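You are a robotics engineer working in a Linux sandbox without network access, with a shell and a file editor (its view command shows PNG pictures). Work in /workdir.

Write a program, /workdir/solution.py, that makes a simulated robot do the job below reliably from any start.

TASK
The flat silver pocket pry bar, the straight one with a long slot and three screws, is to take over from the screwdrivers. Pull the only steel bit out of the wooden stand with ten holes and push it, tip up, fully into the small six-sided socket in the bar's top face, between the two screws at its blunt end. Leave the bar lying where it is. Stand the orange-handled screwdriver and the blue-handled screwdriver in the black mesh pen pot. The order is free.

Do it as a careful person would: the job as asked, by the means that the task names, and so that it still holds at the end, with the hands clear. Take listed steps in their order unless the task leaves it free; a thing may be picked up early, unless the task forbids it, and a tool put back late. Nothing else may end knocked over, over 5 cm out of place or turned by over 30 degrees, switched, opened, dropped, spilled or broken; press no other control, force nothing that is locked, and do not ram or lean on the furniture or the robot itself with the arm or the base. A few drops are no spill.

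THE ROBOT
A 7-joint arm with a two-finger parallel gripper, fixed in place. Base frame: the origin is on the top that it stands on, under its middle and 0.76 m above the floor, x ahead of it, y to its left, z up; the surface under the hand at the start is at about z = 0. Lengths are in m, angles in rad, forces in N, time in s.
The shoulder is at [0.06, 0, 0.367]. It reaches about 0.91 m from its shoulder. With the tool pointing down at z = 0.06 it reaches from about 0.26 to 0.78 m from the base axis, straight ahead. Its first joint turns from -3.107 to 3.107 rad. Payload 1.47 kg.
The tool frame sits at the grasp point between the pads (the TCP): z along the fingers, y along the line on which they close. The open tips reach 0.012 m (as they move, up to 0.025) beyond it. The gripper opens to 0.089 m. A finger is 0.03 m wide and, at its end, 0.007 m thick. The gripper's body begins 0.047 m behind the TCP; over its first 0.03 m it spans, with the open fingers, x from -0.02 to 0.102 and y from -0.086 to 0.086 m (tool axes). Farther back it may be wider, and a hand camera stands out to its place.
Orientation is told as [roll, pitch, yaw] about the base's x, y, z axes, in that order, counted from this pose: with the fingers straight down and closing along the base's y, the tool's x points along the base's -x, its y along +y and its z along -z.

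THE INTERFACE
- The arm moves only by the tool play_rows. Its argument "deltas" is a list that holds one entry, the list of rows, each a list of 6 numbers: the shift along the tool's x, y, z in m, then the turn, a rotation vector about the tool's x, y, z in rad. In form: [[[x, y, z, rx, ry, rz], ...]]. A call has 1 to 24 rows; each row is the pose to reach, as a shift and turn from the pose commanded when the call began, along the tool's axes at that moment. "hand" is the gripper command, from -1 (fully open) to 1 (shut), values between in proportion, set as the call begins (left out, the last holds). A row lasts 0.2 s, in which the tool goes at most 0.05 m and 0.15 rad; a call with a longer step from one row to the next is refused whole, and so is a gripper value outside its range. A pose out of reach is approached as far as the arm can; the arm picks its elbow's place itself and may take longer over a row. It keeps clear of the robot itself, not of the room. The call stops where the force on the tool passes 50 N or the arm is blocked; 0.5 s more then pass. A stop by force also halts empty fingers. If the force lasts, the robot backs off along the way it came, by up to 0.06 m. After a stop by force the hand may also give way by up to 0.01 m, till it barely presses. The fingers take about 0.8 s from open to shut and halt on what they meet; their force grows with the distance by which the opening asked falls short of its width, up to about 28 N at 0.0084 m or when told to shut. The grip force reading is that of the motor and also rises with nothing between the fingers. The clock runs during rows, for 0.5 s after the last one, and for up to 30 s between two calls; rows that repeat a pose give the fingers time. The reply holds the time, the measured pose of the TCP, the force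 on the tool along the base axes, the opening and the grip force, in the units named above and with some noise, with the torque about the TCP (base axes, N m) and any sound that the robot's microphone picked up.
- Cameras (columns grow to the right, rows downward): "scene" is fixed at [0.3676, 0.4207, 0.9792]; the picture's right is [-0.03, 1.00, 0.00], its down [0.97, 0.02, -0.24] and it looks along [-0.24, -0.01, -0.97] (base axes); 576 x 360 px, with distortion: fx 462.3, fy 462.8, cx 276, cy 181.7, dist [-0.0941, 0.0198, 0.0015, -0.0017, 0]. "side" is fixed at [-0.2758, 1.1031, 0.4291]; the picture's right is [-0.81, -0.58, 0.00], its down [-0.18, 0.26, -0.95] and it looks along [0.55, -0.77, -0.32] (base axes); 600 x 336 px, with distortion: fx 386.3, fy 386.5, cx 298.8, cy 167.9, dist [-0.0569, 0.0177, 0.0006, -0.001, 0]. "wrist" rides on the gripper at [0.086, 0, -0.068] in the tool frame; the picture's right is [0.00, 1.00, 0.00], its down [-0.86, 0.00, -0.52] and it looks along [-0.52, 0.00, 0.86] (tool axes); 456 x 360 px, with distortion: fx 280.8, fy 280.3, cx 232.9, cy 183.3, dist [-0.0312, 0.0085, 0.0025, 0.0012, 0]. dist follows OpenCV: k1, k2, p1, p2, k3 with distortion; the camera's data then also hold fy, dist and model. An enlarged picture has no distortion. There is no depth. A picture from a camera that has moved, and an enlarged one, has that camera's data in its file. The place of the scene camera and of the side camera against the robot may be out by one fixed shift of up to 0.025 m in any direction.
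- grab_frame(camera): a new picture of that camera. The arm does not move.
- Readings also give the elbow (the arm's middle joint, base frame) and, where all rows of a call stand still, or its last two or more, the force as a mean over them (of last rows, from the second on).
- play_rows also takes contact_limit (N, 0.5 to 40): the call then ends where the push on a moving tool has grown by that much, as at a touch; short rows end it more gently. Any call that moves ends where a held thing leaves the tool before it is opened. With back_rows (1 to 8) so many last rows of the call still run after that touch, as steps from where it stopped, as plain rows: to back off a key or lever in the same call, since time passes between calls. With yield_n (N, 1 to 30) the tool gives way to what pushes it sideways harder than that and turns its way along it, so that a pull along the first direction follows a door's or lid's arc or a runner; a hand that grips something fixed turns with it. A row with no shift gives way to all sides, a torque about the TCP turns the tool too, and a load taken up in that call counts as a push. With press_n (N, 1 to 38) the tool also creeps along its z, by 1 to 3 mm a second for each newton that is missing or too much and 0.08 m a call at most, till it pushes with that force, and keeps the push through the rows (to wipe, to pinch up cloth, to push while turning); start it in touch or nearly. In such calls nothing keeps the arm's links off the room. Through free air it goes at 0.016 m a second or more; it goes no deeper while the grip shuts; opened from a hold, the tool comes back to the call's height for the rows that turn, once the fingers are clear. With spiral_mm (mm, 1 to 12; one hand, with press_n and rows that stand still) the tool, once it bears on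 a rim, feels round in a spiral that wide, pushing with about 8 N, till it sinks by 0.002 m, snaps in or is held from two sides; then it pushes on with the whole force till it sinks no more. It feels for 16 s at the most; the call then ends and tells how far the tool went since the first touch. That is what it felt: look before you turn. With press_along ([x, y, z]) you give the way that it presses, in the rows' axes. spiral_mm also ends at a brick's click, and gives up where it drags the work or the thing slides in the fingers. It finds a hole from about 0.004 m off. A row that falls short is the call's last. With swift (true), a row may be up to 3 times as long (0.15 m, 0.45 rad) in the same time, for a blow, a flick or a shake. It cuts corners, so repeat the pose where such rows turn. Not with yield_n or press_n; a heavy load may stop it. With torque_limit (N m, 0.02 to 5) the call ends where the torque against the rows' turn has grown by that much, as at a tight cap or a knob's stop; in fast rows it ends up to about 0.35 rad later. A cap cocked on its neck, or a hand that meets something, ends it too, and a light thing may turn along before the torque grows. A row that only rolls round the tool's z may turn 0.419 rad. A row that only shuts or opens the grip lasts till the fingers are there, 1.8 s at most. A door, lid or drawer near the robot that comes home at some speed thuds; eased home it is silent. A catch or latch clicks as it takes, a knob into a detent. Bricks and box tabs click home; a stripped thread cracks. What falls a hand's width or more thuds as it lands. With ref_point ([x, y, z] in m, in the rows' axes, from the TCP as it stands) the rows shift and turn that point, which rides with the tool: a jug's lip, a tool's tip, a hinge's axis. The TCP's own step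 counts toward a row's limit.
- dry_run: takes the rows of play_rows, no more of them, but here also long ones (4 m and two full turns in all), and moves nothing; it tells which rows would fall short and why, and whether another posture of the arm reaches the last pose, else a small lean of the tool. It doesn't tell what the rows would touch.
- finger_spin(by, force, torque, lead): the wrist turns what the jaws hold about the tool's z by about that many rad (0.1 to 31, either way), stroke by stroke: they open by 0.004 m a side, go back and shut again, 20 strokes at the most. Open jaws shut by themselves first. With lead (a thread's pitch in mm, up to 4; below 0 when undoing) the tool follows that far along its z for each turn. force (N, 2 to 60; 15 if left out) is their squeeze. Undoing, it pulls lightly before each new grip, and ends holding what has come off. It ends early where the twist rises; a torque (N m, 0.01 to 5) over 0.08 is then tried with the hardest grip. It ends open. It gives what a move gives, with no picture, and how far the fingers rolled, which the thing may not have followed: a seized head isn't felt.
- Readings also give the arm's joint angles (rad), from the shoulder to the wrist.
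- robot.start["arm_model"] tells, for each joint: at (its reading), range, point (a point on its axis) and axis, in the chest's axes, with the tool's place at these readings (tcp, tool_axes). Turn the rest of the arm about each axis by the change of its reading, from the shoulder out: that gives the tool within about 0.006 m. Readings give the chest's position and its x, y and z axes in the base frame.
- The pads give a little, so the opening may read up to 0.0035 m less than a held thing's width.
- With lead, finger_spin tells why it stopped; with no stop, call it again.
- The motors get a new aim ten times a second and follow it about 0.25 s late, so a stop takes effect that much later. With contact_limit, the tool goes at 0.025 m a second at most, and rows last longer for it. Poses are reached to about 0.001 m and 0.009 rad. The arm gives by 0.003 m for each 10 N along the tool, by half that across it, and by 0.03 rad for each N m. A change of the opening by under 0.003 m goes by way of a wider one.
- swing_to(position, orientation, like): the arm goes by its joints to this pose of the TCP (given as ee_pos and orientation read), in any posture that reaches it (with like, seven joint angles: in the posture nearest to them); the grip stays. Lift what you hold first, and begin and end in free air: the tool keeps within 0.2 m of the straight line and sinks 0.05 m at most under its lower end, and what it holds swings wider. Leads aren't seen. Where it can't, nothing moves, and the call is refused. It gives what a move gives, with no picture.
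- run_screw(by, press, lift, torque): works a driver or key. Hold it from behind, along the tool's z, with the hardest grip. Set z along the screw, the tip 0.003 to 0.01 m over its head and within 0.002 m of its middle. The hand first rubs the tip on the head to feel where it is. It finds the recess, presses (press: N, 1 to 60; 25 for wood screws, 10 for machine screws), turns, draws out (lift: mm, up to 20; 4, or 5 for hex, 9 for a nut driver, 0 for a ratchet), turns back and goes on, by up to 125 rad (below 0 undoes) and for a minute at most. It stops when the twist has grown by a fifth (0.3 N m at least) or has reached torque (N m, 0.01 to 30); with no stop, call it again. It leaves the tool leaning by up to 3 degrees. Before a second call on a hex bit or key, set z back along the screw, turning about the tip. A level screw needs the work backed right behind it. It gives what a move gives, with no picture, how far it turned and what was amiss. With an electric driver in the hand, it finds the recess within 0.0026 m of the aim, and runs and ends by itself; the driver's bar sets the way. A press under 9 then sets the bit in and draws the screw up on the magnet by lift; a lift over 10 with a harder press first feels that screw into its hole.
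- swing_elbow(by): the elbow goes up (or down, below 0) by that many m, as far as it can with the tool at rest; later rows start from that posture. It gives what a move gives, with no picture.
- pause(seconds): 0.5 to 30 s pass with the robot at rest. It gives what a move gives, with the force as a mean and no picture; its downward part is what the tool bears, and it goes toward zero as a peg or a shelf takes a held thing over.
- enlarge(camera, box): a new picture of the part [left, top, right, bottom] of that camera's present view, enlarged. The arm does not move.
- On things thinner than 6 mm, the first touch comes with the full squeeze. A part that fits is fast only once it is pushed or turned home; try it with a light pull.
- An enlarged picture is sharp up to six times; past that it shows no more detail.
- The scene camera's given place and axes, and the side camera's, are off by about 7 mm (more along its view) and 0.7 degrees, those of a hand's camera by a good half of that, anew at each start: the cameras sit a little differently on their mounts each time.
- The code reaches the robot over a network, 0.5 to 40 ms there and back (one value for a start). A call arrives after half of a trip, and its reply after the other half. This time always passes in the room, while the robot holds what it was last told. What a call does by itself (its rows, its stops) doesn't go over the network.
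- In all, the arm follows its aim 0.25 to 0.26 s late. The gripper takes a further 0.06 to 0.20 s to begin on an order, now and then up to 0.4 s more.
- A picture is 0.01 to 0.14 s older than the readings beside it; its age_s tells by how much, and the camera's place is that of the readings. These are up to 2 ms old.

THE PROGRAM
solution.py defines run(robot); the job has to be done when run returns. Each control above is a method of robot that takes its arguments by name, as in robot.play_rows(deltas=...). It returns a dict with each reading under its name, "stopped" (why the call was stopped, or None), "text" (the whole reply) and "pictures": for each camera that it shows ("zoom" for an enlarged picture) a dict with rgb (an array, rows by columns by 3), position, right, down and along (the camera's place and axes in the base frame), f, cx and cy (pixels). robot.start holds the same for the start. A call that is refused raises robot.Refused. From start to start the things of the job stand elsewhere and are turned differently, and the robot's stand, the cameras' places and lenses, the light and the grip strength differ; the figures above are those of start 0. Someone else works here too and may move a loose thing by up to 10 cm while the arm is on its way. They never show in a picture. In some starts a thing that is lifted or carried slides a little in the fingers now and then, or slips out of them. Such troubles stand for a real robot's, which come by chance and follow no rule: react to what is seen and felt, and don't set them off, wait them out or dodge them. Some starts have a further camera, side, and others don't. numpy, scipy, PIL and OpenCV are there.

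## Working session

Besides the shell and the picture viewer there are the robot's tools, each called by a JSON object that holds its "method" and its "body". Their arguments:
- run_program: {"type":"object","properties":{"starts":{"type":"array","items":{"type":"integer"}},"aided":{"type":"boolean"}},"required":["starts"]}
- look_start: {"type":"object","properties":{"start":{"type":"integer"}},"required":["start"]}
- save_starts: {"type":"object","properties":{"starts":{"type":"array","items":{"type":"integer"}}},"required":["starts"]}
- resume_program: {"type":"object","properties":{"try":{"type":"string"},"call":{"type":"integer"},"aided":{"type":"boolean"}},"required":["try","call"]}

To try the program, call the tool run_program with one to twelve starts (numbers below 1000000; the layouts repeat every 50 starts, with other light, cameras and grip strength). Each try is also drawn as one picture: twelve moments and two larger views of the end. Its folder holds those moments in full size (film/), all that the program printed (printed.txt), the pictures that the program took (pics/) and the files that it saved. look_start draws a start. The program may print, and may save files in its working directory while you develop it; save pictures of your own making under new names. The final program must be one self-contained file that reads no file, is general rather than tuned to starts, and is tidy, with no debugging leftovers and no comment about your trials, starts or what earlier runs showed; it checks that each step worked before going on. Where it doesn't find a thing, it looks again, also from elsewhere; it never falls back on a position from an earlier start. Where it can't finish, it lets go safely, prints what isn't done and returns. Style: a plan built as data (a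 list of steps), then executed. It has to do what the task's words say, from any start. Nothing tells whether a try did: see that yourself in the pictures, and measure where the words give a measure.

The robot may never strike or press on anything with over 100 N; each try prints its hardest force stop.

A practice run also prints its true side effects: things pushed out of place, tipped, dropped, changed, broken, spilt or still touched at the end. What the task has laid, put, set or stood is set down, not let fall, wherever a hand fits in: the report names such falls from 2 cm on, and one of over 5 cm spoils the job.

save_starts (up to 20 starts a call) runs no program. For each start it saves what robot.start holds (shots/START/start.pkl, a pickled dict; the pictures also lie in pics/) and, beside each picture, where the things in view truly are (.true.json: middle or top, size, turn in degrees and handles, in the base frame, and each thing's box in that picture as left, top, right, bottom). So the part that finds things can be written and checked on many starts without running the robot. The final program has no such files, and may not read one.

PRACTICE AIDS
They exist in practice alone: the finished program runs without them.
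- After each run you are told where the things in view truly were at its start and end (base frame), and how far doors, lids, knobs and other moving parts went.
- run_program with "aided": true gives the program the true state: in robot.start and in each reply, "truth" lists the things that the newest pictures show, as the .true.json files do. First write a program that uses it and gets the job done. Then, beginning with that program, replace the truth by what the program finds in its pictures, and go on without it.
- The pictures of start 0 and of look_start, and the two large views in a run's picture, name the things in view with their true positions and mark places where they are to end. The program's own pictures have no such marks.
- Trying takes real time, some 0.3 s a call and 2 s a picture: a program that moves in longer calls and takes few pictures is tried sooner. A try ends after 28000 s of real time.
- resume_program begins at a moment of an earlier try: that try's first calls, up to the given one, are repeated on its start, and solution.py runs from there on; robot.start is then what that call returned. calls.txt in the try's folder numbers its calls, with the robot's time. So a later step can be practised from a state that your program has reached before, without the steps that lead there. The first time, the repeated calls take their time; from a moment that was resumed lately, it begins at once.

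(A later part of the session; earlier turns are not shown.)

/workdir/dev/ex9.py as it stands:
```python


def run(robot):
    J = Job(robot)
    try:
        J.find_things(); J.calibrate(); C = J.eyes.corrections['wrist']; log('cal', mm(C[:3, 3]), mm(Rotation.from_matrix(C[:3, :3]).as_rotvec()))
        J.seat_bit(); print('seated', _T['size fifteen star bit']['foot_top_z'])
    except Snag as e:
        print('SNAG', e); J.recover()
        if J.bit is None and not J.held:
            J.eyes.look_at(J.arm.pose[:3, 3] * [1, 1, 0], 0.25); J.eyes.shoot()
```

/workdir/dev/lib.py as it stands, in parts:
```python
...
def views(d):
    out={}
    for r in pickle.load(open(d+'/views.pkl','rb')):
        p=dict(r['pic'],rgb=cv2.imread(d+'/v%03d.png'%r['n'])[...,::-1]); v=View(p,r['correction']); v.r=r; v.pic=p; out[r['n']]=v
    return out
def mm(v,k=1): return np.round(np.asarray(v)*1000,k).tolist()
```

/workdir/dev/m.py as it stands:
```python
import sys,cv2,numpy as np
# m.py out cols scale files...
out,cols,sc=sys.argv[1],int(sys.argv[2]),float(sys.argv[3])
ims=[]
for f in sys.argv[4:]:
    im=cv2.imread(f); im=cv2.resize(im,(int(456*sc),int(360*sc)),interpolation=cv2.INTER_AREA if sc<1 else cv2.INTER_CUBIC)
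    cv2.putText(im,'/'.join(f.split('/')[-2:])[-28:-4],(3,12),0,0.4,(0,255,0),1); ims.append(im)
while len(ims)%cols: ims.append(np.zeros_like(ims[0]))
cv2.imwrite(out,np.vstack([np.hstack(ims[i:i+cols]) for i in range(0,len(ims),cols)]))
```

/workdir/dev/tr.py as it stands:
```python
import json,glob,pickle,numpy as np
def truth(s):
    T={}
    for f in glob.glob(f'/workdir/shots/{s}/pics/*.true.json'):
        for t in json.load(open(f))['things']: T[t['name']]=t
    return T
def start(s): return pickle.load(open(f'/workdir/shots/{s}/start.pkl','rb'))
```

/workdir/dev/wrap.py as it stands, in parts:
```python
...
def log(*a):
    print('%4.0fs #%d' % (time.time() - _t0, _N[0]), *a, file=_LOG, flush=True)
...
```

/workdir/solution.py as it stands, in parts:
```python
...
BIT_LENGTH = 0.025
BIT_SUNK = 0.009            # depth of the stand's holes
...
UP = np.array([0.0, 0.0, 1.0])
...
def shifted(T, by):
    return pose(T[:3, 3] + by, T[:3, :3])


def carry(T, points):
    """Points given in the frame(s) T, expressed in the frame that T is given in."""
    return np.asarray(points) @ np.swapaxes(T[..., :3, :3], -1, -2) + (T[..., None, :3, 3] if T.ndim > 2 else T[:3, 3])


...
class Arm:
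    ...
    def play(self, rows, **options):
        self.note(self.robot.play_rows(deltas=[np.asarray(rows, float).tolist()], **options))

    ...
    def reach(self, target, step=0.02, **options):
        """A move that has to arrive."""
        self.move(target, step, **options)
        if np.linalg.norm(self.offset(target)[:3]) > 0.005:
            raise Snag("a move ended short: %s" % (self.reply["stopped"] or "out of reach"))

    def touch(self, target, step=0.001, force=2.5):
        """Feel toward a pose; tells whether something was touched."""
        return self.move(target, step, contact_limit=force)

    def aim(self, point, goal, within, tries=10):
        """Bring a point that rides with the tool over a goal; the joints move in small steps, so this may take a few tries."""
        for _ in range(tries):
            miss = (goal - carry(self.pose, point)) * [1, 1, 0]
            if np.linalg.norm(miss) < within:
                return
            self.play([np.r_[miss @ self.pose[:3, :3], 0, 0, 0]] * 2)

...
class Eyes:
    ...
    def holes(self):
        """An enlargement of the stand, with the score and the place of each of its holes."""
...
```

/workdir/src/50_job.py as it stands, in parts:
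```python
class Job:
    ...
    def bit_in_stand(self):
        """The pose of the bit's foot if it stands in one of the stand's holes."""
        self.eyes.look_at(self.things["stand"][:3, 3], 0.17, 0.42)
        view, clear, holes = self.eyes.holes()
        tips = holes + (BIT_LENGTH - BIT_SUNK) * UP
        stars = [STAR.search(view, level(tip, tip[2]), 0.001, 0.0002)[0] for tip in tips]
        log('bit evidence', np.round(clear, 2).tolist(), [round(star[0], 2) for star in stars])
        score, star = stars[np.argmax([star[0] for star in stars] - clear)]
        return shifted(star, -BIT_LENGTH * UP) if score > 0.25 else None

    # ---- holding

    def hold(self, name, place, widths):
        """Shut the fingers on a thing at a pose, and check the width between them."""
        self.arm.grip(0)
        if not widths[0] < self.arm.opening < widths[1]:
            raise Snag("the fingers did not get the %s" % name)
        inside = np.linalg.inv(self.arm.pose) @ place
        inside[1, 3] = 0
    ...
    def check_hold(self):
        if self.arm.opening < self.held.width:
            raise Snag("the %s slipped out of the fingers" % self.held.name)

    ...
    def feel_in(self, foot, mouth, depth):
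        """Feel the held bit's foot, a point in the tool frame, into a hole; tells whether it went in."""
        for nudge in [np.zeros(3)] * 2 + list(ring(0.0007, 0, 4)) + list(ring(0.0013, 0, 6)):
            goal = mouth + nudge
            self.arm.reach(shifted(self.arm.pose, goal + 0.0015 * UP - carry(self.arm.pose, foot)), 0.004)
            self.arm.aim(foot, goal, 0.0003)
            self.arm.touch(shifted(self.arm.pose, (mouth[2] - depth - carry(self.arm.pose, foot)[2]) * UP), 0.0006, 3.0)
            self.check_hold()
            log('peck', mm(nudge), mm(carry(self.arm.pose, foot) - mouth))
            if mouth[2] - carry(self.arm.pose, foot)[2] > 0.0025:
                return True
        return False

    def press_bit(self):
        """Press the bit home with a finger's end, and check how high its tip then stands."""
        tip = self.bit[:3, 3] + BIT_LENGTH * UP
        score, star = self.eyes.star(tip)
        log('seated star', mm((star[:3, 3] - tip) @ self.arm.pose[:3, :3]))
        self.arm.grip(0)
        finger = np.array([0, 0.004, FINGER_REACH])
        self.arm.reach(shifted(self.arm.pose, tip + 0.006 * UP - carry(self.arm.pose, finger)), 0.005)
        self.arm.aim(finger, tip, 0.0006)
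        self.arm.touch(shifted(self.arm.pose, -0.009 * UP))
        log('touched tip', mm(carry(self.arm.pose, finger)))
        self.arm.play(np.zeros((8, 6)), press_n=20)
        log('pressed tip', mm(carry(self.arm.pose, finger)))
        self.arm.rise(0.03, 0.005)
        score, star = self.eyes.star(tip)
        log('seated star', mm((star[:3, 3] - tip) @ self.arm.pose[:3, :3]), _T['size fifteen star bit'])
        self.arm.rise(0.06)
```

```bash
cd /workdir; for s in 0 4 2; do grep -E "cal |evidence|SNAG" runs/012_start$s/log.txt | cut -c1-220; done; for s in 2 6 7 9; do echo == $s; grep -E "cal |held bit|peck|SLID|pushed|tip |seated|S (STAR.*r=0.003|BLUNT|MOUTH)" runs/012_start$s/log.txt | cut -c10-170; done;  grep -B6 -A6 -m1 peck runs/012_start2/log.txt | cut -c10-200
```

```text
  74s #13 cal [0.4, -0.1, 4.2] [1.4, -0.4, 3.4]
  77s #14 bit evidence [0.86, 0.85, 0.81, 0.88, 0.58, 0.85, 0.79, 0.83, 0.79, 0.8] [0.21, 0.14, 0.21, 0.18, 0.24, 0.18, 0.14, 0.19, 0.07, 0.12]
  77s #14 SNAG the bit is not to be seen
  77s #19 cal [1.3, 1.2, -3.0] [-0.8, -3.4, -5.7]
  80s #20 bit evidence [0.91, 0.93, 0.91, 0.96, 0.58, 0.92, 0.92, 0.92, 0.86, 0.9] [0.19, 0.15, 0.2, 0.22, 0.24, 0.21, 0.16, 0.22, 0.08, 0.15]
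  80s #20 SNAG the bit is not to be seen
  71s #13 cal [-1.2, -1.6, -2.4] [1.5, -6.3, -2.3]
  74s #14 bit evidence [0.9, 0.9, 0.88, 0.95, 0.52, 0.91, 0.9, 0.9, 0.91, 0.91] [0.22, 0.15, 0.23, 0.17, 0.25, 0.21, 0.19, 0.21, 0.1, 0.15]
 165s #19 SNAG the bit did not go into the socket
== 2
 cal [-1.2, -1.6, -2.4] [1.5, -6.3, -2.3]
 S STAR wrist 17 r=0.003 p=0.00012 | 0.60 [58.1, 449.5, 35.0] -0.5
 held bit 0.37 0.02 [0.3, 0.3, 10.3] [0.3, 0.3, 35.3] phase -4.8 true [1.6, -1.1, 22.2]
 S BLUNT_END wrist 19 r=0.005 p=0.0002 | 0.43 [193.4, 652.5, 9.5] 88.3
 S MOUTH wrist 19 r=0.0006 p=0.00012 | 0.82 [193.5, 652.3, 9.5] 88.1
 held bit 0.70 0.58 [0.3, 0.2, 10.3] [0.4, -0.2, 35.3] phase -4.0 true [1.9, -0.6, 22.0]
 peck [0.0, 0.0, 0.0] [-0.8, 0.5, 0.1]
 peck [0.0, 0.0, 0.0] [-0.4, 1.4, 0.0]
 peck [0.7, 0.0, 0.0] [0.3, 0.3, -0.1]
 peck [0.0, 0.7, 0.0] [0.2, 1.0, 0.0]
 peck [-0.7, 0.0, 0.0] [0.3, 0.5, 0.2]
 peck [-0.0, -0.7, 0.0] [-0.1, -0.8, 0.0]
 peck [1.3, 0.0, 0.0] [1.4, 1.2, 0.1]
 peck [0.7, 1.1, 0.0] [0.5, 0.7, 0.0]
 peck [-0.6, 1.1, 0.0] [-1.0, 1.5, 1.3]
 peck [-1.3, 0.0, 0.0] [-1.4, -0.0, 0.0]
 peck [-0.7, -1.1, 0.0] [-0.7, -0.8, 0.0]
 peck [0.6, -1.1, 0.0] [0.0, -1.3, 0.1]
== 6
 cal [1.7, -0.6, 1.8] [2.3, 0.3, -2.1]
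 S STAR wrist 17 r=0.003 p=0.00012 | 0.60 [439.7, 217.5, 35.0] 14.5
 S STAR wrist 18 r=0.003 p=0.00012 | 0.64 [440.1, 217.6, 35.0] 14.8
 held bit 0.46 0.02 [0.6, -0.7, 9.4] [0.6, -0.7, 34.4] phase 0.3 true [1.8, -1.7, 21.5]
 S BLUNT_END wrist 20 r=0.005 p=0.0002 | 0.58 [679.7, 265.1, 9.5] 42.3
 S MOUTH wrist 20 r=0.0006 p=0.00012 | 0.89 [679.6, 265.0, 9.5] 42.7
 held bit 0.59 0.61 [0.7, -0.8, 9.4] [0.8, -0.7, 34.4] phase -0.6 true [1.4, -1.1, 21.8]
 peck [0.0, 0.0, 0.0] [0.3, 0.5, 0.0]
 peck [0.0, 0.0, 0.0] [0.4, 0.3, 0.1]
 peck [0.7, 0.0, 0.0] [0.7, 0.3, 0.0]
 peck [0.0, 0.7, 0.0] [-0.2, -0.0, -0.1]
 peck [-0.7, 0.0, 0.0] [-0.6, 0.0, 0.1]
 peck [-0.0, -0.7, 0.0] [0.1, -0.3, -0.0]
 peck [1.3, 0.0, 0.0] [0.9, 1.1, 0.1]
 peck [0.7, 1.1, 0.0] [1.3, 1.0, 0.1]
 peck [-0.6, 1.1, 0.0] [-0.8, 1.2, -6.7]
 pushed [681.1, 267.3, 2.9]
 S STAR wrist 21 r=0.003 p=0.00012 | 0.54 [680.6, 265.6, 27.8] 12.0
 seated star [1.1, -0.4, -0.0]
 touched tip [680.1, 265.1, 27.6]
 pressed tip [683.8, 266.3, 26.9]
 S STAR wrist 22 r=0.003 p=0.00012 | 0.56 [682.2, 266.3, 27.8] 11.8
 seated star [2.9, -0.7, -0.0] {'name': 'size fifteen star bit', 'centre': [0.683, 0.267, 0.015], 'size': [0.025, 0.007, 0.006], 'yaw': -65.0, 'tilt': 90, 'foot_
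== 7
 cal [-3.9, -5.4, 2.1] [5.0, -1.1, 0.4]
 S STAR wrist 18 r=0.003 p=0.00012 | 0.56 [11.0, 398.8, 35.0] -0.6
 S STAR wrist 19 r=0.003 p=0.00012 | 0.76 [11.2, 399.2, 35.0] -0.5
 held bit 0.45 0.02 [0.7, -0.4, 9.5] [0.7, -0.4, 34.5] phase -2.7 true [1.8, -0.0, 21.6]
 S BLUNT_END wrist 21 r=0.005 p=0.0002 | 0.45 [146.6, 601.8, 9.5] 87.8
 S MOUTH wrist 21 r=0.0006 p=0.00012 | 0.85 [146.9, 601.8, 9.5] 87.9
 held bit 0.70 0.77 [1.1, -0.3, 9.5] [1.1, -0.3, 34.5] phase -4.4 true [2.1, 0.1, 22.0]
 peck [0.0, 0.0, 0.0] [-0.4, 0.3, 0.2]
 peck [0.0, 0.0, 0.0] [0.8, 1.1, 0.3]
 peck [0.7, 0.0, 0.0] [0.7, 1.1, 0.5]
 peck [0.0, 0.7, 0.0] [-0.0, 0.3, 0.4]
 peck [-0.7, 0.0, 0.0] [-1.0, 0.2, 0.4]
 peck [-0.0, -0.7, 0.0] [-0.0, -0.5, 0.5]
 peck [1.3, 0.0, 0.0] [1.4, 0.5, 0.4]
 peck [0.7, 1.1, 0.0] [0.7, 0.9, 0.6]
 peck [-0.6, 1.1, 0.0] [-0.5, 1.5, 0.4]
 peck [-1.3, 0.0, 0.0] [-1.3, 0.2, 0.2]
 peck [-0.7, -1.1, 0.0] [-0.5, -1.1, 0.6]
 peck [0.6, -1.1, 0.0] [0.4, -0.7, 0.6]
== 9
 cal [-0.1, 1.9, 4.1] [-1.2, -1.1, -0.1]
 S STAR wrist 18 r=0.003 p=0.00012 | 0.51 [234.5, 261.2, 35.0] 17.4
 held bit 0.47 0.02 [-1.2, 0.6, 10.0] [-1.2, 0.6, 35.0] phase 0.6 true [-0.1, 1.1, 22.0]
 S BLUNT_END wrist 20 r=0.005 p=0.0002 | 0.53 [474.0, 308.6, 9.5] 42.9
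 S MOUTH wrist 20 r=0.0006 p=0.00012 | 0.84 [474.0, 308.8, 9.5] 43.5
 held bit 0.49 0.68 [-1.2, 0.6, 10.0] [-1.1, 0.6, 35.0] phase 0.4 true [-0.3, 0.9, 22.2]
 peck [0.0, 0.0, 0.0] [-0.1, 0.0, 0.2]
 peck [0.0, 0.0, 0.0] [-0.1, 0.1, 0.0]
 peck [0.7, 0.0, 0.0] [1.1, 0.2, 0.0]
 peck [0.0, 0.7, 0.0] [0.2, 1.4, 0.0]
 peck [-0.7, 0.0, 0.0] [1.0, -0.2, 0.2]
 peck [-0.0, -0.7, 0.0] [-0.1, -1.3, 0.2]
 peck [1.3, 0.0, 0.0] [1.1, 0.5, 0.1]
 peck [0.7, 1.1, 0.0] [0.7, 1.1, 0.1]
 peck [-0.6, 1.1, 0.0] [0.1, 2.5, 0.0]
 peck [-1.3, 0.0, 0.0] [-1.6, -0.1, -0.1]
 peck [-0.7, -1.1, 0.0] [-0.8, -0.3, 0.0]
 peck [0.6, -1.1, 0.0] [0.7, -0.8, 0.2]
    play_rows {} t=74.7 [194.1, 652.2, 46.1] w=5.9 F [0.5, 0.0, 0.7] 
    play_rows {} t=75.6 [193.5, 651.2, 46.4] w=5.9 F [-0.2, -0.5, -0.4] 
    play_rows {} t=76.5 [194.0, 652.4, 45.9] w=5.9 F [-0.3, 0.4, -0.4] 
    play_rows {} t=77.5 [194.5, 651.4, 46.3] w=5.9 F [-0.3, 0.2, 0.1] 
    play_rows {} t=78.4 [193.0, 651.9, 46.1] w=5.9 F [-0.4, -0.3, -0.1] 
    play_rows {'contact_limit': 3.0} t=80.0 [193.0, 652.3, 44.9] w=5.9 F [0.0, 1.4, 0.7] stopped in row 5: the force on the tool changed by as much as was asked; the commanded pos
 peck [0.0, 0.0, 0.0] [-0.8, 0.5, 0.1]
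    play_rows {} t=80.7 [193.3, 651.3, 46.0] w=5.9 F [0.6, 0.3, -0.4] 
    play_rows {} t=81.7 [194.2, 652.1, 46.0] w=5.9 F [-0.2, -0.2, 0.6] 
    play_rows {} t=82.6 [194.1, 652.1, 46.1] w=5.9 F [0.3, -0.5, 0.7] 
    play_rows {} t=83.5 [193.3, 651.6, 46.1] w=5.9 F [-0.2, -0.6, 0.4] 
    play_rows {} t=84.4 [193.3, 651.5, 45.9] w=5.9 F [0.3, 0.4, -0.5] 
    play_rows {} t=85.3 [193.3, 651.5, 46.0] w=5.9 F [-0.2, 0.1, 0.3] 
```

```bash
cd /workdir; grep -A22 "peck \[0.7, 1.1" runs/012_start6/log.txt | cut -c10-230 | tail -16; grep -il "click" runs/012_start6/* runs/004_start0/* 2>/dev/null; grep -i -E "click|snap|felt" runs/004_start0/printed.txt | cut -c1-600; cd dev; python3 - <<'E'
from lib import *
for s,meas in ((2,(193.5,652.3)),(6,(679.6,265)),(7,(146.9,601.8)),(9,(474,308.8))):
    v=[v for v in views(f'../runs/012_start{s}').values() if v.r['caller']=='insert_bit'][0]
    t=truth(s)['pry bar side socket']['top']; print(s,v.r['n'],mm(np.r_[np.array(t[:2])-np.array(meas)/1000,0]@v.r['tool'][:3,:3]))
E
python3 m.py v.png 4 0.9 ../runs/012_start2/v019.png ../runs/012_start6/v020.png ../runs/012_start7/v021.png ../runs/012_start9/v020.png ../runs/012_start0/v014.png ../runs/012_start6/v018.png ../runs/012_start6/v021.png ../runs/012_start6/v022.png
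```

```text
    play_rows {} t=151.7 [678.3, 265.8, 45.5] w=6.0 F [-0.2, -0.6, 0.1] 
    play_rows {} t=152.6 [677.8, 264.7, 45.4] w=6.0 F [0.3, 0.1, -0.4] 
    play_rows {} t=153.5 [678.9, 265.3, 45.3] w=6.0 F [-0.3, 0.5, 0.0] 
    play_rows {} t=154.4 [678.0, 264.9, 45.1] w=6.0 F [-0.2, -0.6, -0.2] 
    play_rows {} t=155.3 [678.6, 266.0, 45.0] w=6.0 F [-0.2, 0.0, 0.3] 
    play_rows {'contact_limit': 3.0} t=158.7 [678.1, 265.4, 37.2] w=6.0 F [0.3, -0.7, -0.7] 
 peck [-0.6, 1.1, 0.0] [-0.8, 1.2, -6.7]
    play_rows {'press_n': 12} t=160.8 [680.2, 266.4, 37.3] w=6.0 F [-3.3, -1.4, 10.88] 
 pushed [681.1, 267.3, 2.9]
    play_rows {'hand': 0.5955056179775281} t=162.5 [679.7, 266.3, 37.2] w=17.7 F [0.09, -0.05, 0.03] 
    play_rows {} t=164.2 [679.3, 265.9, 58.7] w=17.7 F [0.4, -0.6, 0.3] 
    pause {} t=165.2 [679.2, 265.9, 58.3] w=17.7 F [0.23, -0.23, 0.04] 
 S STAR wrist 21 r=0.003 p=0.00012 | 0.54 [680.6, 265.6, 27.8] 12.0
 seated star [1.1, -0.4, -0.0]
    play_rows {'hand': 1.0} t=166.8 [679.2, 265.9, 58.3] w=0.0 F [0.08, -0.14, -0.02] 
    play_rows {} t=167.9 [679.2, 265.9, 58.3] w=0.0 F [0.13, -0.41, 0.03] 
runs/004_start0/closed.pkl
runs/004_start0/pot_scene2.pkl
2 19 [0.9, -0.1, -0.0]
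6 20 [0.6, -0.9, 0.0]
7 21 [1.0, 0.6, 0.0]
9 20 [1.1, 0.7, 0.0]
```

View /workdir/dev/v.png

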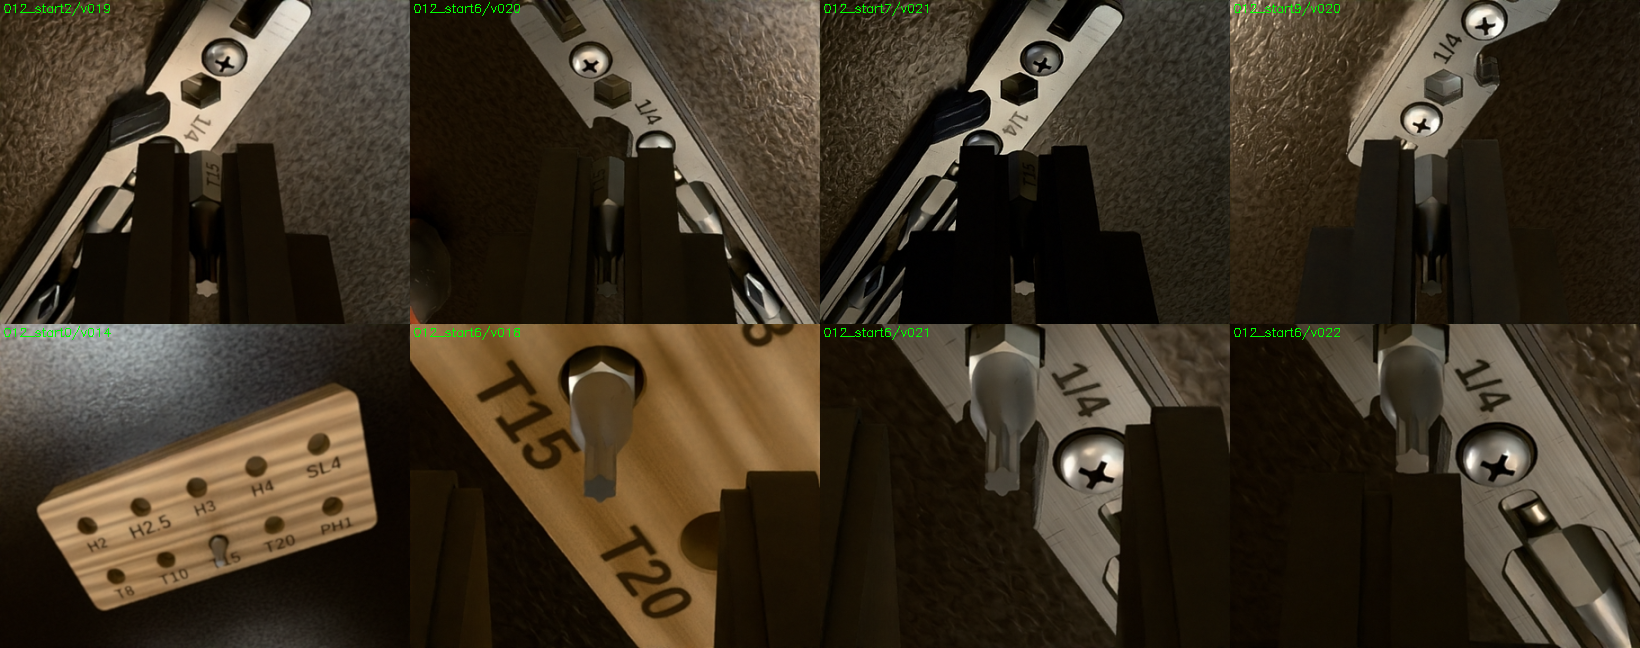

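```bash
cd /workdir; python3 - <<'E'
s=open('src/50_job.py').read()
a=s.index('        view, clear, holes = self.eyes.holes()');b=s.index('    # ---- holding')
s=s[:a]+'''        _, clear, holes = self.eyes.holes()
        log('bit evidence', np.round(clear, 2).tolist())
        for hole in holes[np.argsort(clear)[:2]]:
            score, star = self.eyes.star(hole + (BIT_LENGTH - BIT_SUNK) * UP, 0.0015)
            if score > 0.35:
                return shifted(star, -BIT_LENGTH * UP)
        return None

'''+s[b:]
a=s.index('        for nudge in [np.zeros(3)]');b=s.index('    def press_bit')
s=s[:a]+'''        for width in (1.5, 2, 2.5):
            self.arm.reach(shifted(self.arm.pose, mouth + 0.0015 * UP - carry(self.arm.pose, foot)), 0.004)
            self.arm.aim(foot, mouth, 0.0004, 6)
            self.arm.touch(shifted(self.arm.pose, (mouth[2] - depth - carry(self.arm.pose, foot)[2]) * UP), 0.0006, 3.0)
            self.check_hold()
            log('peck', mm(carry(self.arm.pose, foot) - mouth))
            if mouth[2] - carry(self.arm.pose, foot)[2] < 0.0025:
                self.arm.play(np.zeros((10, 6)), press_n=9, spiral_mm=width)
                log('peck spiral', mm(carry(self.arm.pose, foot) - mouth), self.arm.reply['text'].split('\\n')[0][:400])
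            if mouth[2] - carry(self.arm.pose, foot)[2] > 0.0025:
                return True
        return False

'''+s[b:]
s=s.replace("        self.arm.play(np.zeros((8, 6)), press_n=20)\n        log('pressed tip', mm(carry(self.arm.pose, finger)))\n","")
open('src/50_job.py','w').write(s)
E
cat src/[0-5]*.py dev/ex9.py dev/wrap.py > solution.py
```

```text
(no output)
```

{"method": "run_program", "body": {"starts": [0,2,4,6,7,9], "aided": true}}

```text
start 0: the program ran to its end; ended at 149 s after 87 calls; force stops 0; side effects: bit t15 is still touched; picture: runs/013_start0/film.png
truly, at the start (base frame, m): size fifteen star bit middle [0.081, 0.4, 0.023], turned 0.0 degrees; pry bar side socket top [0.217, 0.603, 0.003], turned -92.0 degrees; cross screwdriver middle [0.149, 0.638, 0.011], turned 81.0 degrees; pen pot middle [0.306, 0.411, 0.049], turned 83.0 degrees; flat screwdriver middle [0.318, 0.696, 0.011], turned 60.0 degrees; bit stand middle [0.094, 0.4, 0.01], turned -90.0 degrees; cross bit middle [0.214, 0.526, 0.006], turned -92.0 degrees; pry bar cover plate middle [0.216, 0.562, 0.008], turned -92.0 degrees; pocket pry bar middle [0.215, 0.55, 0.004], turned -92.0 degrees; flat bit middle [0.216, 0.561, 0.006], turned -92.0 degrees
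truly, at the end (base frame, m): size fifteen star bit middle [0.217, 0.604, 0.065], turned 15.0 degrees; pry bar side socket top [0.218, 0.602, 0.003], turned -90.0 degrees; cross screwdriver middle [0.149, 0.638, 0.011], turned 81.0 degrees; pen pot middle [0.306, 0.411, 0.049], turned 83.0 degrees; flat screwdriver middle [0.318, 0.696, 0.011], turned 60.0 degrees; socket-end screw middle [0.218, 0.611, 0.007], turned -90.0 degrees; notch screw middle [0.219, 0.586, 0.007], turned -90.0 degrees; pry bar cover plate middle [0.219, 0.562, 0.008], turned -90.0 degrees; flat bit middle [0.219, 0.561, 0.006], turned -90.0 degrees; pocket pry bar middle [0.219, 0.55, 0.004], turned -90.0 degrees; cross bit middle [0.219, 0.526, 0.006], turned -90.0 degrees; tip-end screw middle [0.219, 0.501, 0.007], turned -90.0 degrees; bit stand middle [0.093, 0.4, 0.01], turned -90.0 degrees; bunch of keys middle [0.504, 0.59, 0.003], turned -60.0 degrees; wristwatch middle [0.484, 0.41, 0.005], turned -93.0 degrees; wallet middle [0.534, 0.72, 0.009], turned -83.0 degrees
SNAG the bit did not go into the socket
real 174s, 22 pictures

start 2: the program ran to its end; ended at 131 s after 78 calls; force stops 0; side effects: none; picture: runs/013_start2/film.png
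truly, at the start (base frame, m): pry bar side socket top [0.193, 0.653, 0.003], turned -92.0 degrees; cross screwdriver middle [0.138, 0.713, 0.011], turned -90.0 degrees; pen pot middle [0.275, 0.525, 0.049], turned -37.0 degrees; flat screwdriver middle [0.286, 0.749, 0.011], turned 81.0 degrees; bit stand middle [0.07, 0.45, 0.01], turned -90.0 degrees
truly, at the end (base frame, m): size fifteen star bit middle [0.171, 0.644, 0.003], turned 136.0 degrees; pry bar side socket top [0.195, 0.648, 0.003], turned -86.0 degrees; cross screwdriver middle [0.138, 0.713, 0.011], turned -90.0 degrees; pen pot middle [0.275, 0.525, 0.049], turned -37.0 degrees; flat screwdriver middle [0.286, 0.749, 0.011], turned 81.0 degrees; socket-end screw middle [0.194, 0.656, 0.007], turned -86.0 degrees; notch screw middle [0.197, 0.632, 0.007], turned -86.0 degrees; pry bar cover plate middle [0.198, 0.607, 0.008], turned -86.0 degrees; flat bit middle [0.198, 0.606, 0.006], turned -86.0 degrees; pocket pry bar middle [0.199, 0.595, 0.004], turned -86.0 degrees; cross bit middle [0.201, 0.572, 0.006], turned -86.0 degrees; tip-end screw middle [0.202, 0.547, 0.007], turned -86.0 degrees; bit stand middle [0.071, 0.45, 0.01], turned -90.0 degrees; bunch of keys middle [0.48, 0.64, 0.003], turned -60.0 degrees; wristwatch middle [0.46, 0.46, 0.005], turned -93.0 degrees; wallet middle [0.51, 0.77, 0.009], turned -83.0 degrees
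seated [-0.002, 0.008]
real 143s, 22 pictures

start 4: the program ran to its end; ended at 134 s after 93 calls; force stops 0; side effects: none; picture: runs/013_start4/film.png
truly, at the start (base frame, m): size fifteen star bit middle [0.111, 0.4, 0.023], turned 0.0 degrees; pry bar side socket top [0.247, 0.603, 0.003], turned -92.0 degrees; cross screwdriver middle [0.194, 0.427, 0.011], turned -92.0 degrees; pen pot middle [0.383, 0.457, 0.049], turned 44.0 degrees; flat screwdriver middle [0.386, 0.681, 0.011], turned -89.0 degrees; bit stand middle [0.124, 0.4, 0.01], turned -90.0 degrees; cross bit middle [0.244, 0.526, 0.006], turned -92.0 degrees; pocket pry bar middle [0.245, 0.55, 0.004], turned -92.0 degrees; pry bar cover plate middle [0.245, 0.562, 0.008], turned -92.0 degrees; flat bit middle [0.245, 0.561, 0.006], turned -92.0 degrees
truly, at the end (base frame, m): size fifteen star bit middle [0.245, 0.6, 0.015], turned -29.0 degrees; pry bar side socket top [0.245, 0.6, 0.003], turned -99.0 degrees; cross screwdriver middle [0.194, 0.427, 0.011], turned -92.0 degrees; pen pot middle [0.383, 0.457, 0.049], turned 44.0 degrees; flat screwdriver middle [0.386, 0.681, 0.011], turned -89.0 degrees; socket-end screw middle [0.246, 0.608, 0.007], turned -99.0 degrees; notch screw middle [0.243, 0.584, 0.007], turned -99.0 degrees; pry bar cover plate middle [0.239, 0.56, 0.008], turned -99.0 degrees; flat bit middle [0.238, 0.559, 0.006], turned -99.0 degrees; pocket pry bar middle [0.237, 0.548, 0.004], turned -99.0 degrees; cross bit middle [0.233, 0.524, 0.006], turned -99.0 degrees; tip-end screw middle [0.229, 0.499, 0.007], turned -99.0 degrees; bit stand middle [0.123, 0.4, 0.01], turned -90.0 degrees; bunch of keys middle [0.534, 0.59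, 0.003], turned -60.0 degrees; wristwatch middle [0.514, 0.41, 0.005], turned -93.0 degrees; wallet middle [0.564, 0.72, 0.009], turned -83.0 degrees
seated [0.003, 0.028]
real 159s, 28 pictures

start 6: the program ran to its end; ended at 148 s after 85 calls; force stops 0; side effects: bit t15 is still touched; picture: runs/013_start6/film.png
truly, at the start (base frame, m): size fifteen star bit middle [0.44, 0.219, 0.023], turned -45.0 degrees; pry bar side socket top [0.68, 0.266, 0.003], turned -137.0 degrees; cross screwdriver middle [0.583, 0.368, 0.011], turned 119.0 degrees; pen pot middle [0.366, 0.052, 0.049], turned 58.0 degrees; flat screwdriver middle [0.699, 0.139, 0.011], turned -3.0 degrees; threadlocker cap middle [0.534, -0.223, 0.067], turned -125.0 degrees; threadlocker stick middle [0.534, -0.223, 0.034], turned -125.0 degrees; magnetic bit handle middle [0.219, -0.127, 0.011], turned -44.0 degrees; tin lid middle [0.262, -0.332, 0.057], turned -135.0 degrees
truly, at the end (base frame, m): size fifteen star bit middle [0.677, 0.267, 0.063], turned 30.0 degrees; pry bar side socket top [0.675, 0.276, 0.003], turned -138.0 degrees; cross screwdriver middle [0.583, 0.368, 0.011], turned 119.0 degrees; pen pot middle [0.366, 0.052, 0.049], turned 58.0 degrees; flat screwdriver middle [0.699, 0.139, 0.011], turned -3.0 degrees; notch screw middle [0.664, 0.264, 0.007], turned -138.0 degrees; socket-end screw middle [0.681, 0.281, 0.007], turned -138.0 degrees; pry bar cover plate middle [0.645, 0.248, 0.008], turned -138.0 degrees; flat bit middle [0.644, 0.248, 0.006], turned -138.0 degrees; pocket pry bar middle [0.636, 0.24, 0.004], turned -138.0 degrees; cross bit middle [0.618, 0.224, 0.006], turned -138.0 degrees; tip-end screw middle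 [0.6, 0.207, 0.007], turned -138.0 degrees; bit stand middle [0.449, 0.21, 0.01], turned -135.0 degrees; bunch of keys middle [0.874, 0.054, 0.003], turned -105.0 degrees; wristwatch middle [0.733, -0.059, 0.005], turned -138.0 degrees; wallet middle [0.987, 0.125, 0.009], turned -128.0 degrees
SNAG the bit did not go into the socket
real 162s, 20 pictures

start 7: the program ran to its end; ended at 93 s after 71 calls; force stops 0; side effects: none; picture: runs/013_start7/film.png
truly, at the start (base frame, m): size fifteen star bit middle [0.011, 0.4, 0.023], turned 0.0 degrees; pry bar side socket top [0.147, 0.603, 0.003], turned -92.0 degrees; cross screwdriver middle [0.048, 0.65, 0.011], turned 0.0 degrees; pen pot middle [0.242, 0.312, 0.049], turned -9.0 degrees; flat screwdriver middle [0.266, 0.687, 0.011], turned 109.0 degrees; tip-end screw middle [0.143, 0.501, 0.007], turned -92.0 degrees; cross bit middle [0.144, 0.526, 0.006], turned -92.0 degrees; pry bar cover plate middle [0.146, 0.562, 0.008], turned -92.0 degrees; pocket pry bar middle [0.145, 0.55, 0.004], turned -92.0 degrees; flat bit middle [0.146, 0.561, 0.006], turned -92.0 degrees; notch screw middle [0.147, 0.586, 0.007], turned -92.0 degrees; socket-end screw middle [0.147, 0.611, 0.007], turned -92.0 degrees; wristwatch middle [0.414, 0.41, 0.005], turned -93.0 degrees; bit stand middle [0.024, 0.4, 0.01], turned -90.0 degrees; bunch of keys middle [0.434, 0.59, 0.003], turned -60.0 degrees; torch middle [0.504, 0.42, 0.022], turned -86.0 degrees
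truly, at the end (base frame, m): size fifteen star bit middle [0.148, 0.605, 0.015], turned -19.0 degrees; pry bar side socket top [0.148, 0.605, 0.003], turned -91.0 degrees; cross screwdriver middle [0.048, 0.65, 0.011], turned 0.0 degrees; pen pot middle [0.242, 0.312, 0.049], turned -9.0 degrees; flat screwdriver middle [0.266, 0.687, 0.011], turned 109.0 degrees; notch screw middle [0.148, 0.589, 0.007], turned -91.0 degrees; socket-end screw middle [0.148, 0.614, 0.007], turned -91.0 degrees; pry bar cover plate middle [0.147, 0.565, 0.008], turned -91.0 degrees; flat bit middle [0.147, 0.563, 0.006], turned -91.0 degrees; pocket pry bar middle [0.147, 0.553, 0.004], turned -91.0 degrees; cross bit middle [0.147, 0.529, 0.006], turned -91.0 degrees; tip-end screw middle [0.146, 0.504, 0.007], turned -91.0 degrees; bit stand middle [0.023, 0.4, 0.01], turned -90.0 degrees; bunch of keys middle [0.434, 0.59, 0.003], turned -60.0 degrees; wristwatch middle [0.414, 0.41, 0.005], turned -93.0 degrees; wallet middle [0.464, 0.72, 0.009], turned -83.0 degrees
seated [0.003, 0.028]
real 124s, 24 pictures

start 9: the program ran to its end; ended at 131 s after 80 calls; force stops 0; side effects: none; picture: runs/013_start9/film.png
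truly, at the start (base frame, m): size fifteen star bit middle [0.234, 0.261, 0.023], turned -45.0 degrees; pry bar side socket top [0.473, 0.308, 0.003], turned -137.0 degrees; cross screwdriver middle [0.636, 0.386, 0.011], turned -149.0 degrees; pen pot middle [0.409, 0.108, 0.049], turned -120.0 degrees; flat screwdriver middle [0.495, 0.233, 0.011], turned 42.0 degrees; bit stand middle [0.243, 0.252, 0.01], turned -135.0 degrees; cross bit middle [0.417, 0.256, 0.006], turned -137.0 degrees; pry bar cover plate middle [0.444, 0.28, 0.008], turned -137.0 degrees; flat bit middle [0.443, 0.28, 0.006], turned -137.0 degrees; pocket pry bar middle [0.435, 0.272, 0.004], turned -137.0 degrees
truly, at the end (base frame, m): size fifteen star bit middle [0.475, 0.305, 0.015], turned -65.0 degrees; pry bar side socket top [0.475, 0.305, 0.003], turned -136.0 degrees; cross screwdriver middle [0.636, 0.386, 0.011], turned -149.0 degrees; pen pot middle [0.409, 0.108, 0.049], turned -120.0 degrees; flat screwdriver middle [0.495, 0.233, 0.011], turned 42.0 degrees; socket-end screw middle [0.481, 0.311, 0.007], turned -136.0 degrees; notch screw middle [0.464, 0.294, 0.007], turned -136.0 degrees; pry bar cover plate middle [0.446, 0.277, 0.008], turned -136.0 degrees; flat bit middle [0.445, 0.277, 0.006], turned -136.0 degrees; pocket pry bar middle [0.437, 0.269, 0.004], turned -136.0 degrees; cross bit middle [0.42, 0.252, 0.006], turned -136.0 degrees; tip-end screw middle [0.402, 0.235, 0.007], turned -136.0 degrees; bit stand middle [0.243, 0.252, 0.01], turned -135.0 degrees; bunch of keys middle [0.667, 0.096, 0.003], turned -105.0 degrees; wristwatch middle [0.526, -0.017, 0.005], turned -138.0 degrees; wallet middle [0.781, 0.167, 0.009], turned -128.0 degrees
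seated [0.003, 0.028]
real 155s, 23 pictures
```

```bash
cd /workdir; for d in runs/013*; do echo == $d; grep -E "held bit|peck|SLID|pushed|tip |seated|SNAG|spiral|S (STAR.*r=0.0015)" $d/log.txt | cut -c10-330; done
```

```text
== runs/013_start0
 S STAR wrist 15 r=0.0015 p=0.00012 | 0.52 [80.8, 400.4, 35.0] -0.4
 held bit 0.43 0.02 [-0.3, 0.5, 10.1] [-0.3, 0.5, 35.1] phase -0.2 true [0.4, 0.8, 22.4]
 held bit 0.41 0.58 [-0.2, 0.4, 10.1] [-0.1, 0.5, 35.1] phase -7.9 true [1.0, 0.7, 22.6]
 peck [0.6, 0.5, 0.1]
    play_rows {'press_n': 9, 'spiral_mm': 1.5} t=97.1 [218.5, 605.0, 44.3] w=5.4 F [0.1, -0.56, 7.85] 
 peck spiral [1.1, 1.7, -0.3] clock: 97.1
 peck [1.0, -0.9, -0.4]
    play_rows {'press_n': 9, 'spiral_mm': 2} t=121.7 [218.2, 603.9, 44.7] w=5.4 F [0.06, -0.3, 7.94] 
 peck spiral [0.3, 0.7, 0.1] clock: 121.7
 peck [-0.8, 0.2, 0.1]
    play_rows {'press_n': 9, 'spiral_mm': 2.5} t=146.4 [215.1, 605.9, 44.4] w=5.4 F [0.23, -0.45, 7.98] 
 peck spiral [-2.5, 2.5, -0.2] clock: 146.4
 SNAG the bit did not go into the socket
== runs/013_start2
 S STAR wrist 15 r=0.0015 p=0.00012 | 0.57 [57.1, 449.6, 35.0] -0.2
 held bit 0.47 0.02 [0.2, 0.4, 10.4] [0.2, 0.4, 35.4] phase -4.1 true [1.2, -0.2, 22.3]
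 held bit 0.72 0.48 [0.2, 0.3, 10.4] [0.4, 0.0, 35.4] phase -4.5 true [1.2, -0.3, 23.1]
 peck [-0.2, 1.3, -0.2]
    play_rows {'press_n': 9, 'spiral_mm': 1.5} t=89.0 [193.8, 653.6, 43.7] w=5.9 F [-0.38, -0.25, 7.81] 
 peck spiral [-0.1, 1.9, -1.2] clock: 89.0
 peck [-0.3, -1.1, -1.3]
    play_rows {'press_n': 9, 'spiral_mm': 2} t=111.2 [192.6, 653.0, 42.3] w=5.9 F [0.11, -0.42, 7.92] 
 peck spiral [-1.4, 1.2, -2.6] clock: 111.2
 pushed [192.8, 654.0, 6.9]
 seated star [-0.1, -1.0, -0.0]
 touched tip [194.3, 652.0, 24.9]
 seated star [-2.3, -1.8, -0.0] {'name': 'size fifteen star bit', 'centre': [0.171, 0.644, 0.003], 'size': [0.025, 0.007, 0.006], 'yaw': 136.0, 'tilt': 60, 'foot_top_z': [-0.002, 0.008]}
== runs/013_start4
 S STAR wrist 21 r=0.0015 p=0.00012 | 0.63 [110.5, 400.5, 35.0] -0.9
 held bit 0.47 0.02 [-0.2, 0.3, 10.2] [-0.2, 0.3, 35.2] phase 2.9 true [0.1, 1.1, 22.4]
 held bit 0.48 0.80 [-0.2, 0.3, 10.2] [-0.1, 0.5, 35.2] phase 3.6 true [0.2, 0.6, 22.6]
 peck [0.5, 0.4, -0.1]
    play_rows {'press_n': 9, 'spiral_mm': 1.5} t=96.0 [246.9, 604.6, 44.4] w=5.7 F [0.04, -0.33, 7.96] 
 peck spiral [0.8, 1.5, -0.3] clock: 96.0
 peck [0.0, -0.3, -0.3]
    play_rows {'press_n': 9, 'spiral_mm': 2} t=116.7 [244.2, 598.9, 38.0] w=5.7 F [-0.05, -0.54, 7.67] stopped in row 10: it sank and bears again, or is held from two sides; the commanded pose 
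 peck spiral [-1.9, -4.8, -6.7] clock: 116.7
 pushed [245.3, 600.1, 2.8]
 seated star [-4.1, -0.6, 0.0]
 touched tip [247.0, 604.1, 27.3]
 seated star [-4.0, -0.4, 0.0] {'name': 'size fifteen star bit', 'centre': [0.245, 0.6, 0.015], 'size': [0.025, 0.007, 0.006], 'yaw': -29.0, 'tilt': 90, 'foot_top_z': [0.003, 0.028]}
== runs/013_start6
 S STAR wrist 15 r=0.0015 p=0.00012 | 0.56 [440.2, 217.8, 35.0] 14.8
 held bit 0.47 0.02 [-0.1, -0.9, 10.1] [-0.1, -0.9, 35.1] phase -0.5 true [0.6, -1.4, 22.6]
 held bit 0.61 0.83 [-0.1, -0.9, 10.1] [-0.1, -0.9, 35.1] phase -1.1 true [0.2, -1.6, 22.7]
 peck [0.5, 0.6, 0.1]
    play_rows {'press_n': 9, 'spiral_mm': 1.5} t=96.5 [682.0, 266.7, 44.6] w=5.5 F [-0.45, -0.43, 7.91] 
 peck spiral [1.7, 2.3, -0.0] clock: 96.5
 peck [-0.6, -1.8, -0.1]
    play_rows {'press_n': 9, 'spiral_mm': 2} t=121.0 [680.3, 262.9, 44.5] w=5.5 F [-0.29, -0.15, 7.88] 
 peck spiral [0.0, -1.3, -0.1] clock: 121.0
 peck [-1.9, 1.4, -0.2]
    play_rows {'press_n': 9, 'spiral_mm': 2.5} t=145.4 [678.6, 268.7, 44.3] w=5.5 F [-0.11, -0.37, 7.97] 
 peck spiral [-1.8, 4.4, -0.3] clock: 145.4
 SNAG the bit did not go into the socket
== runs/013_start7
 S STAR wrist 17 r=0.0015 p=0.00012 | 0.55 [10.2, 399.7, 35.0] 0.0
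 held bit 0.50 0.02 [0.8, -0.4, 9.3] [0.8, -0.4, 34.3] phase 0.8 true [1.8, -0.4, 21.3]
 held bit 0.73 0.83 [0.9, -0.4, 9.3] [1.2, -0.3, 34.3] phase -1.6 true [1.9, -0.3, 21.5]
 peck [0.3, 0.8, -6.5]
 pushed [147.7, 604.7, 3.1]
 seated star [1.8, 1.4, -0.0]
 touched tip [147.2, 602.6, 27.4]
 seated star [2.3, 1.7, -0.0] {'name': 'size fifteen star bit', 'centre': [0.148, 0.605, 0.015], 'size': [0.025, 0.007, 0.006], 'yaw': -19.0, 'tilt': 90, 'foot_top_z': [0.003, 0.028]}
== runs/013_start9
 S STAR wrist 16 r=0.0015 p=0.00012 | 0.51 [234.2, 261.5, 35.0] 15.1
 held bit 0.48 0.02 [-1.2, 0.9, 10.1] [-1.2, 0.9, 35.1] phase 0.9 true [-0.4, 1.7, 22.2]
 held bit 0.69 0.90 [-1.2, 0.8, 10.1] [-0.8, 0.4, 35.1] phase 0.4 true [0.0, 1.0, 22.2]
 peck [0.1, -0.1, 0.1]
    play_rows {'press_n': 9, 'spiral_mm': 1.5} t=92.0 [475.3, 308.3, 43.9] w=5.6 F [-0.59, -0.32, 7.9] 
 peck spiral [0.9, 0.3, -0.7] clock: 92.0
 peck [-1.1, -0.8, -1.0]
    play_rows {'press_n': 9, 'spiral_mm': 2} t=111.3 [474.0, 305.2, 36.4] w=5.9 F [-0.31, -0.63, 7.73] 
 peck spiral [-0.3, -2.5, -8.2] clock: 111.3
 pushed [473.4, 305.8, 1.3]
 seated star [2.6, 0.7, -0.0]
 touched tip [473.7, 307.7, 27.3]
 seated star [2.8, 0.7, -0.0] {'name': 'size fifteen star bit', 'centre': [0.475, 0.305, 0.015], 'size': [0.025, 0.007, 0.006], 'yaw': -65.0, 'tilt': 90, 'foot_top_z': [0.003, 0.028]}
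```

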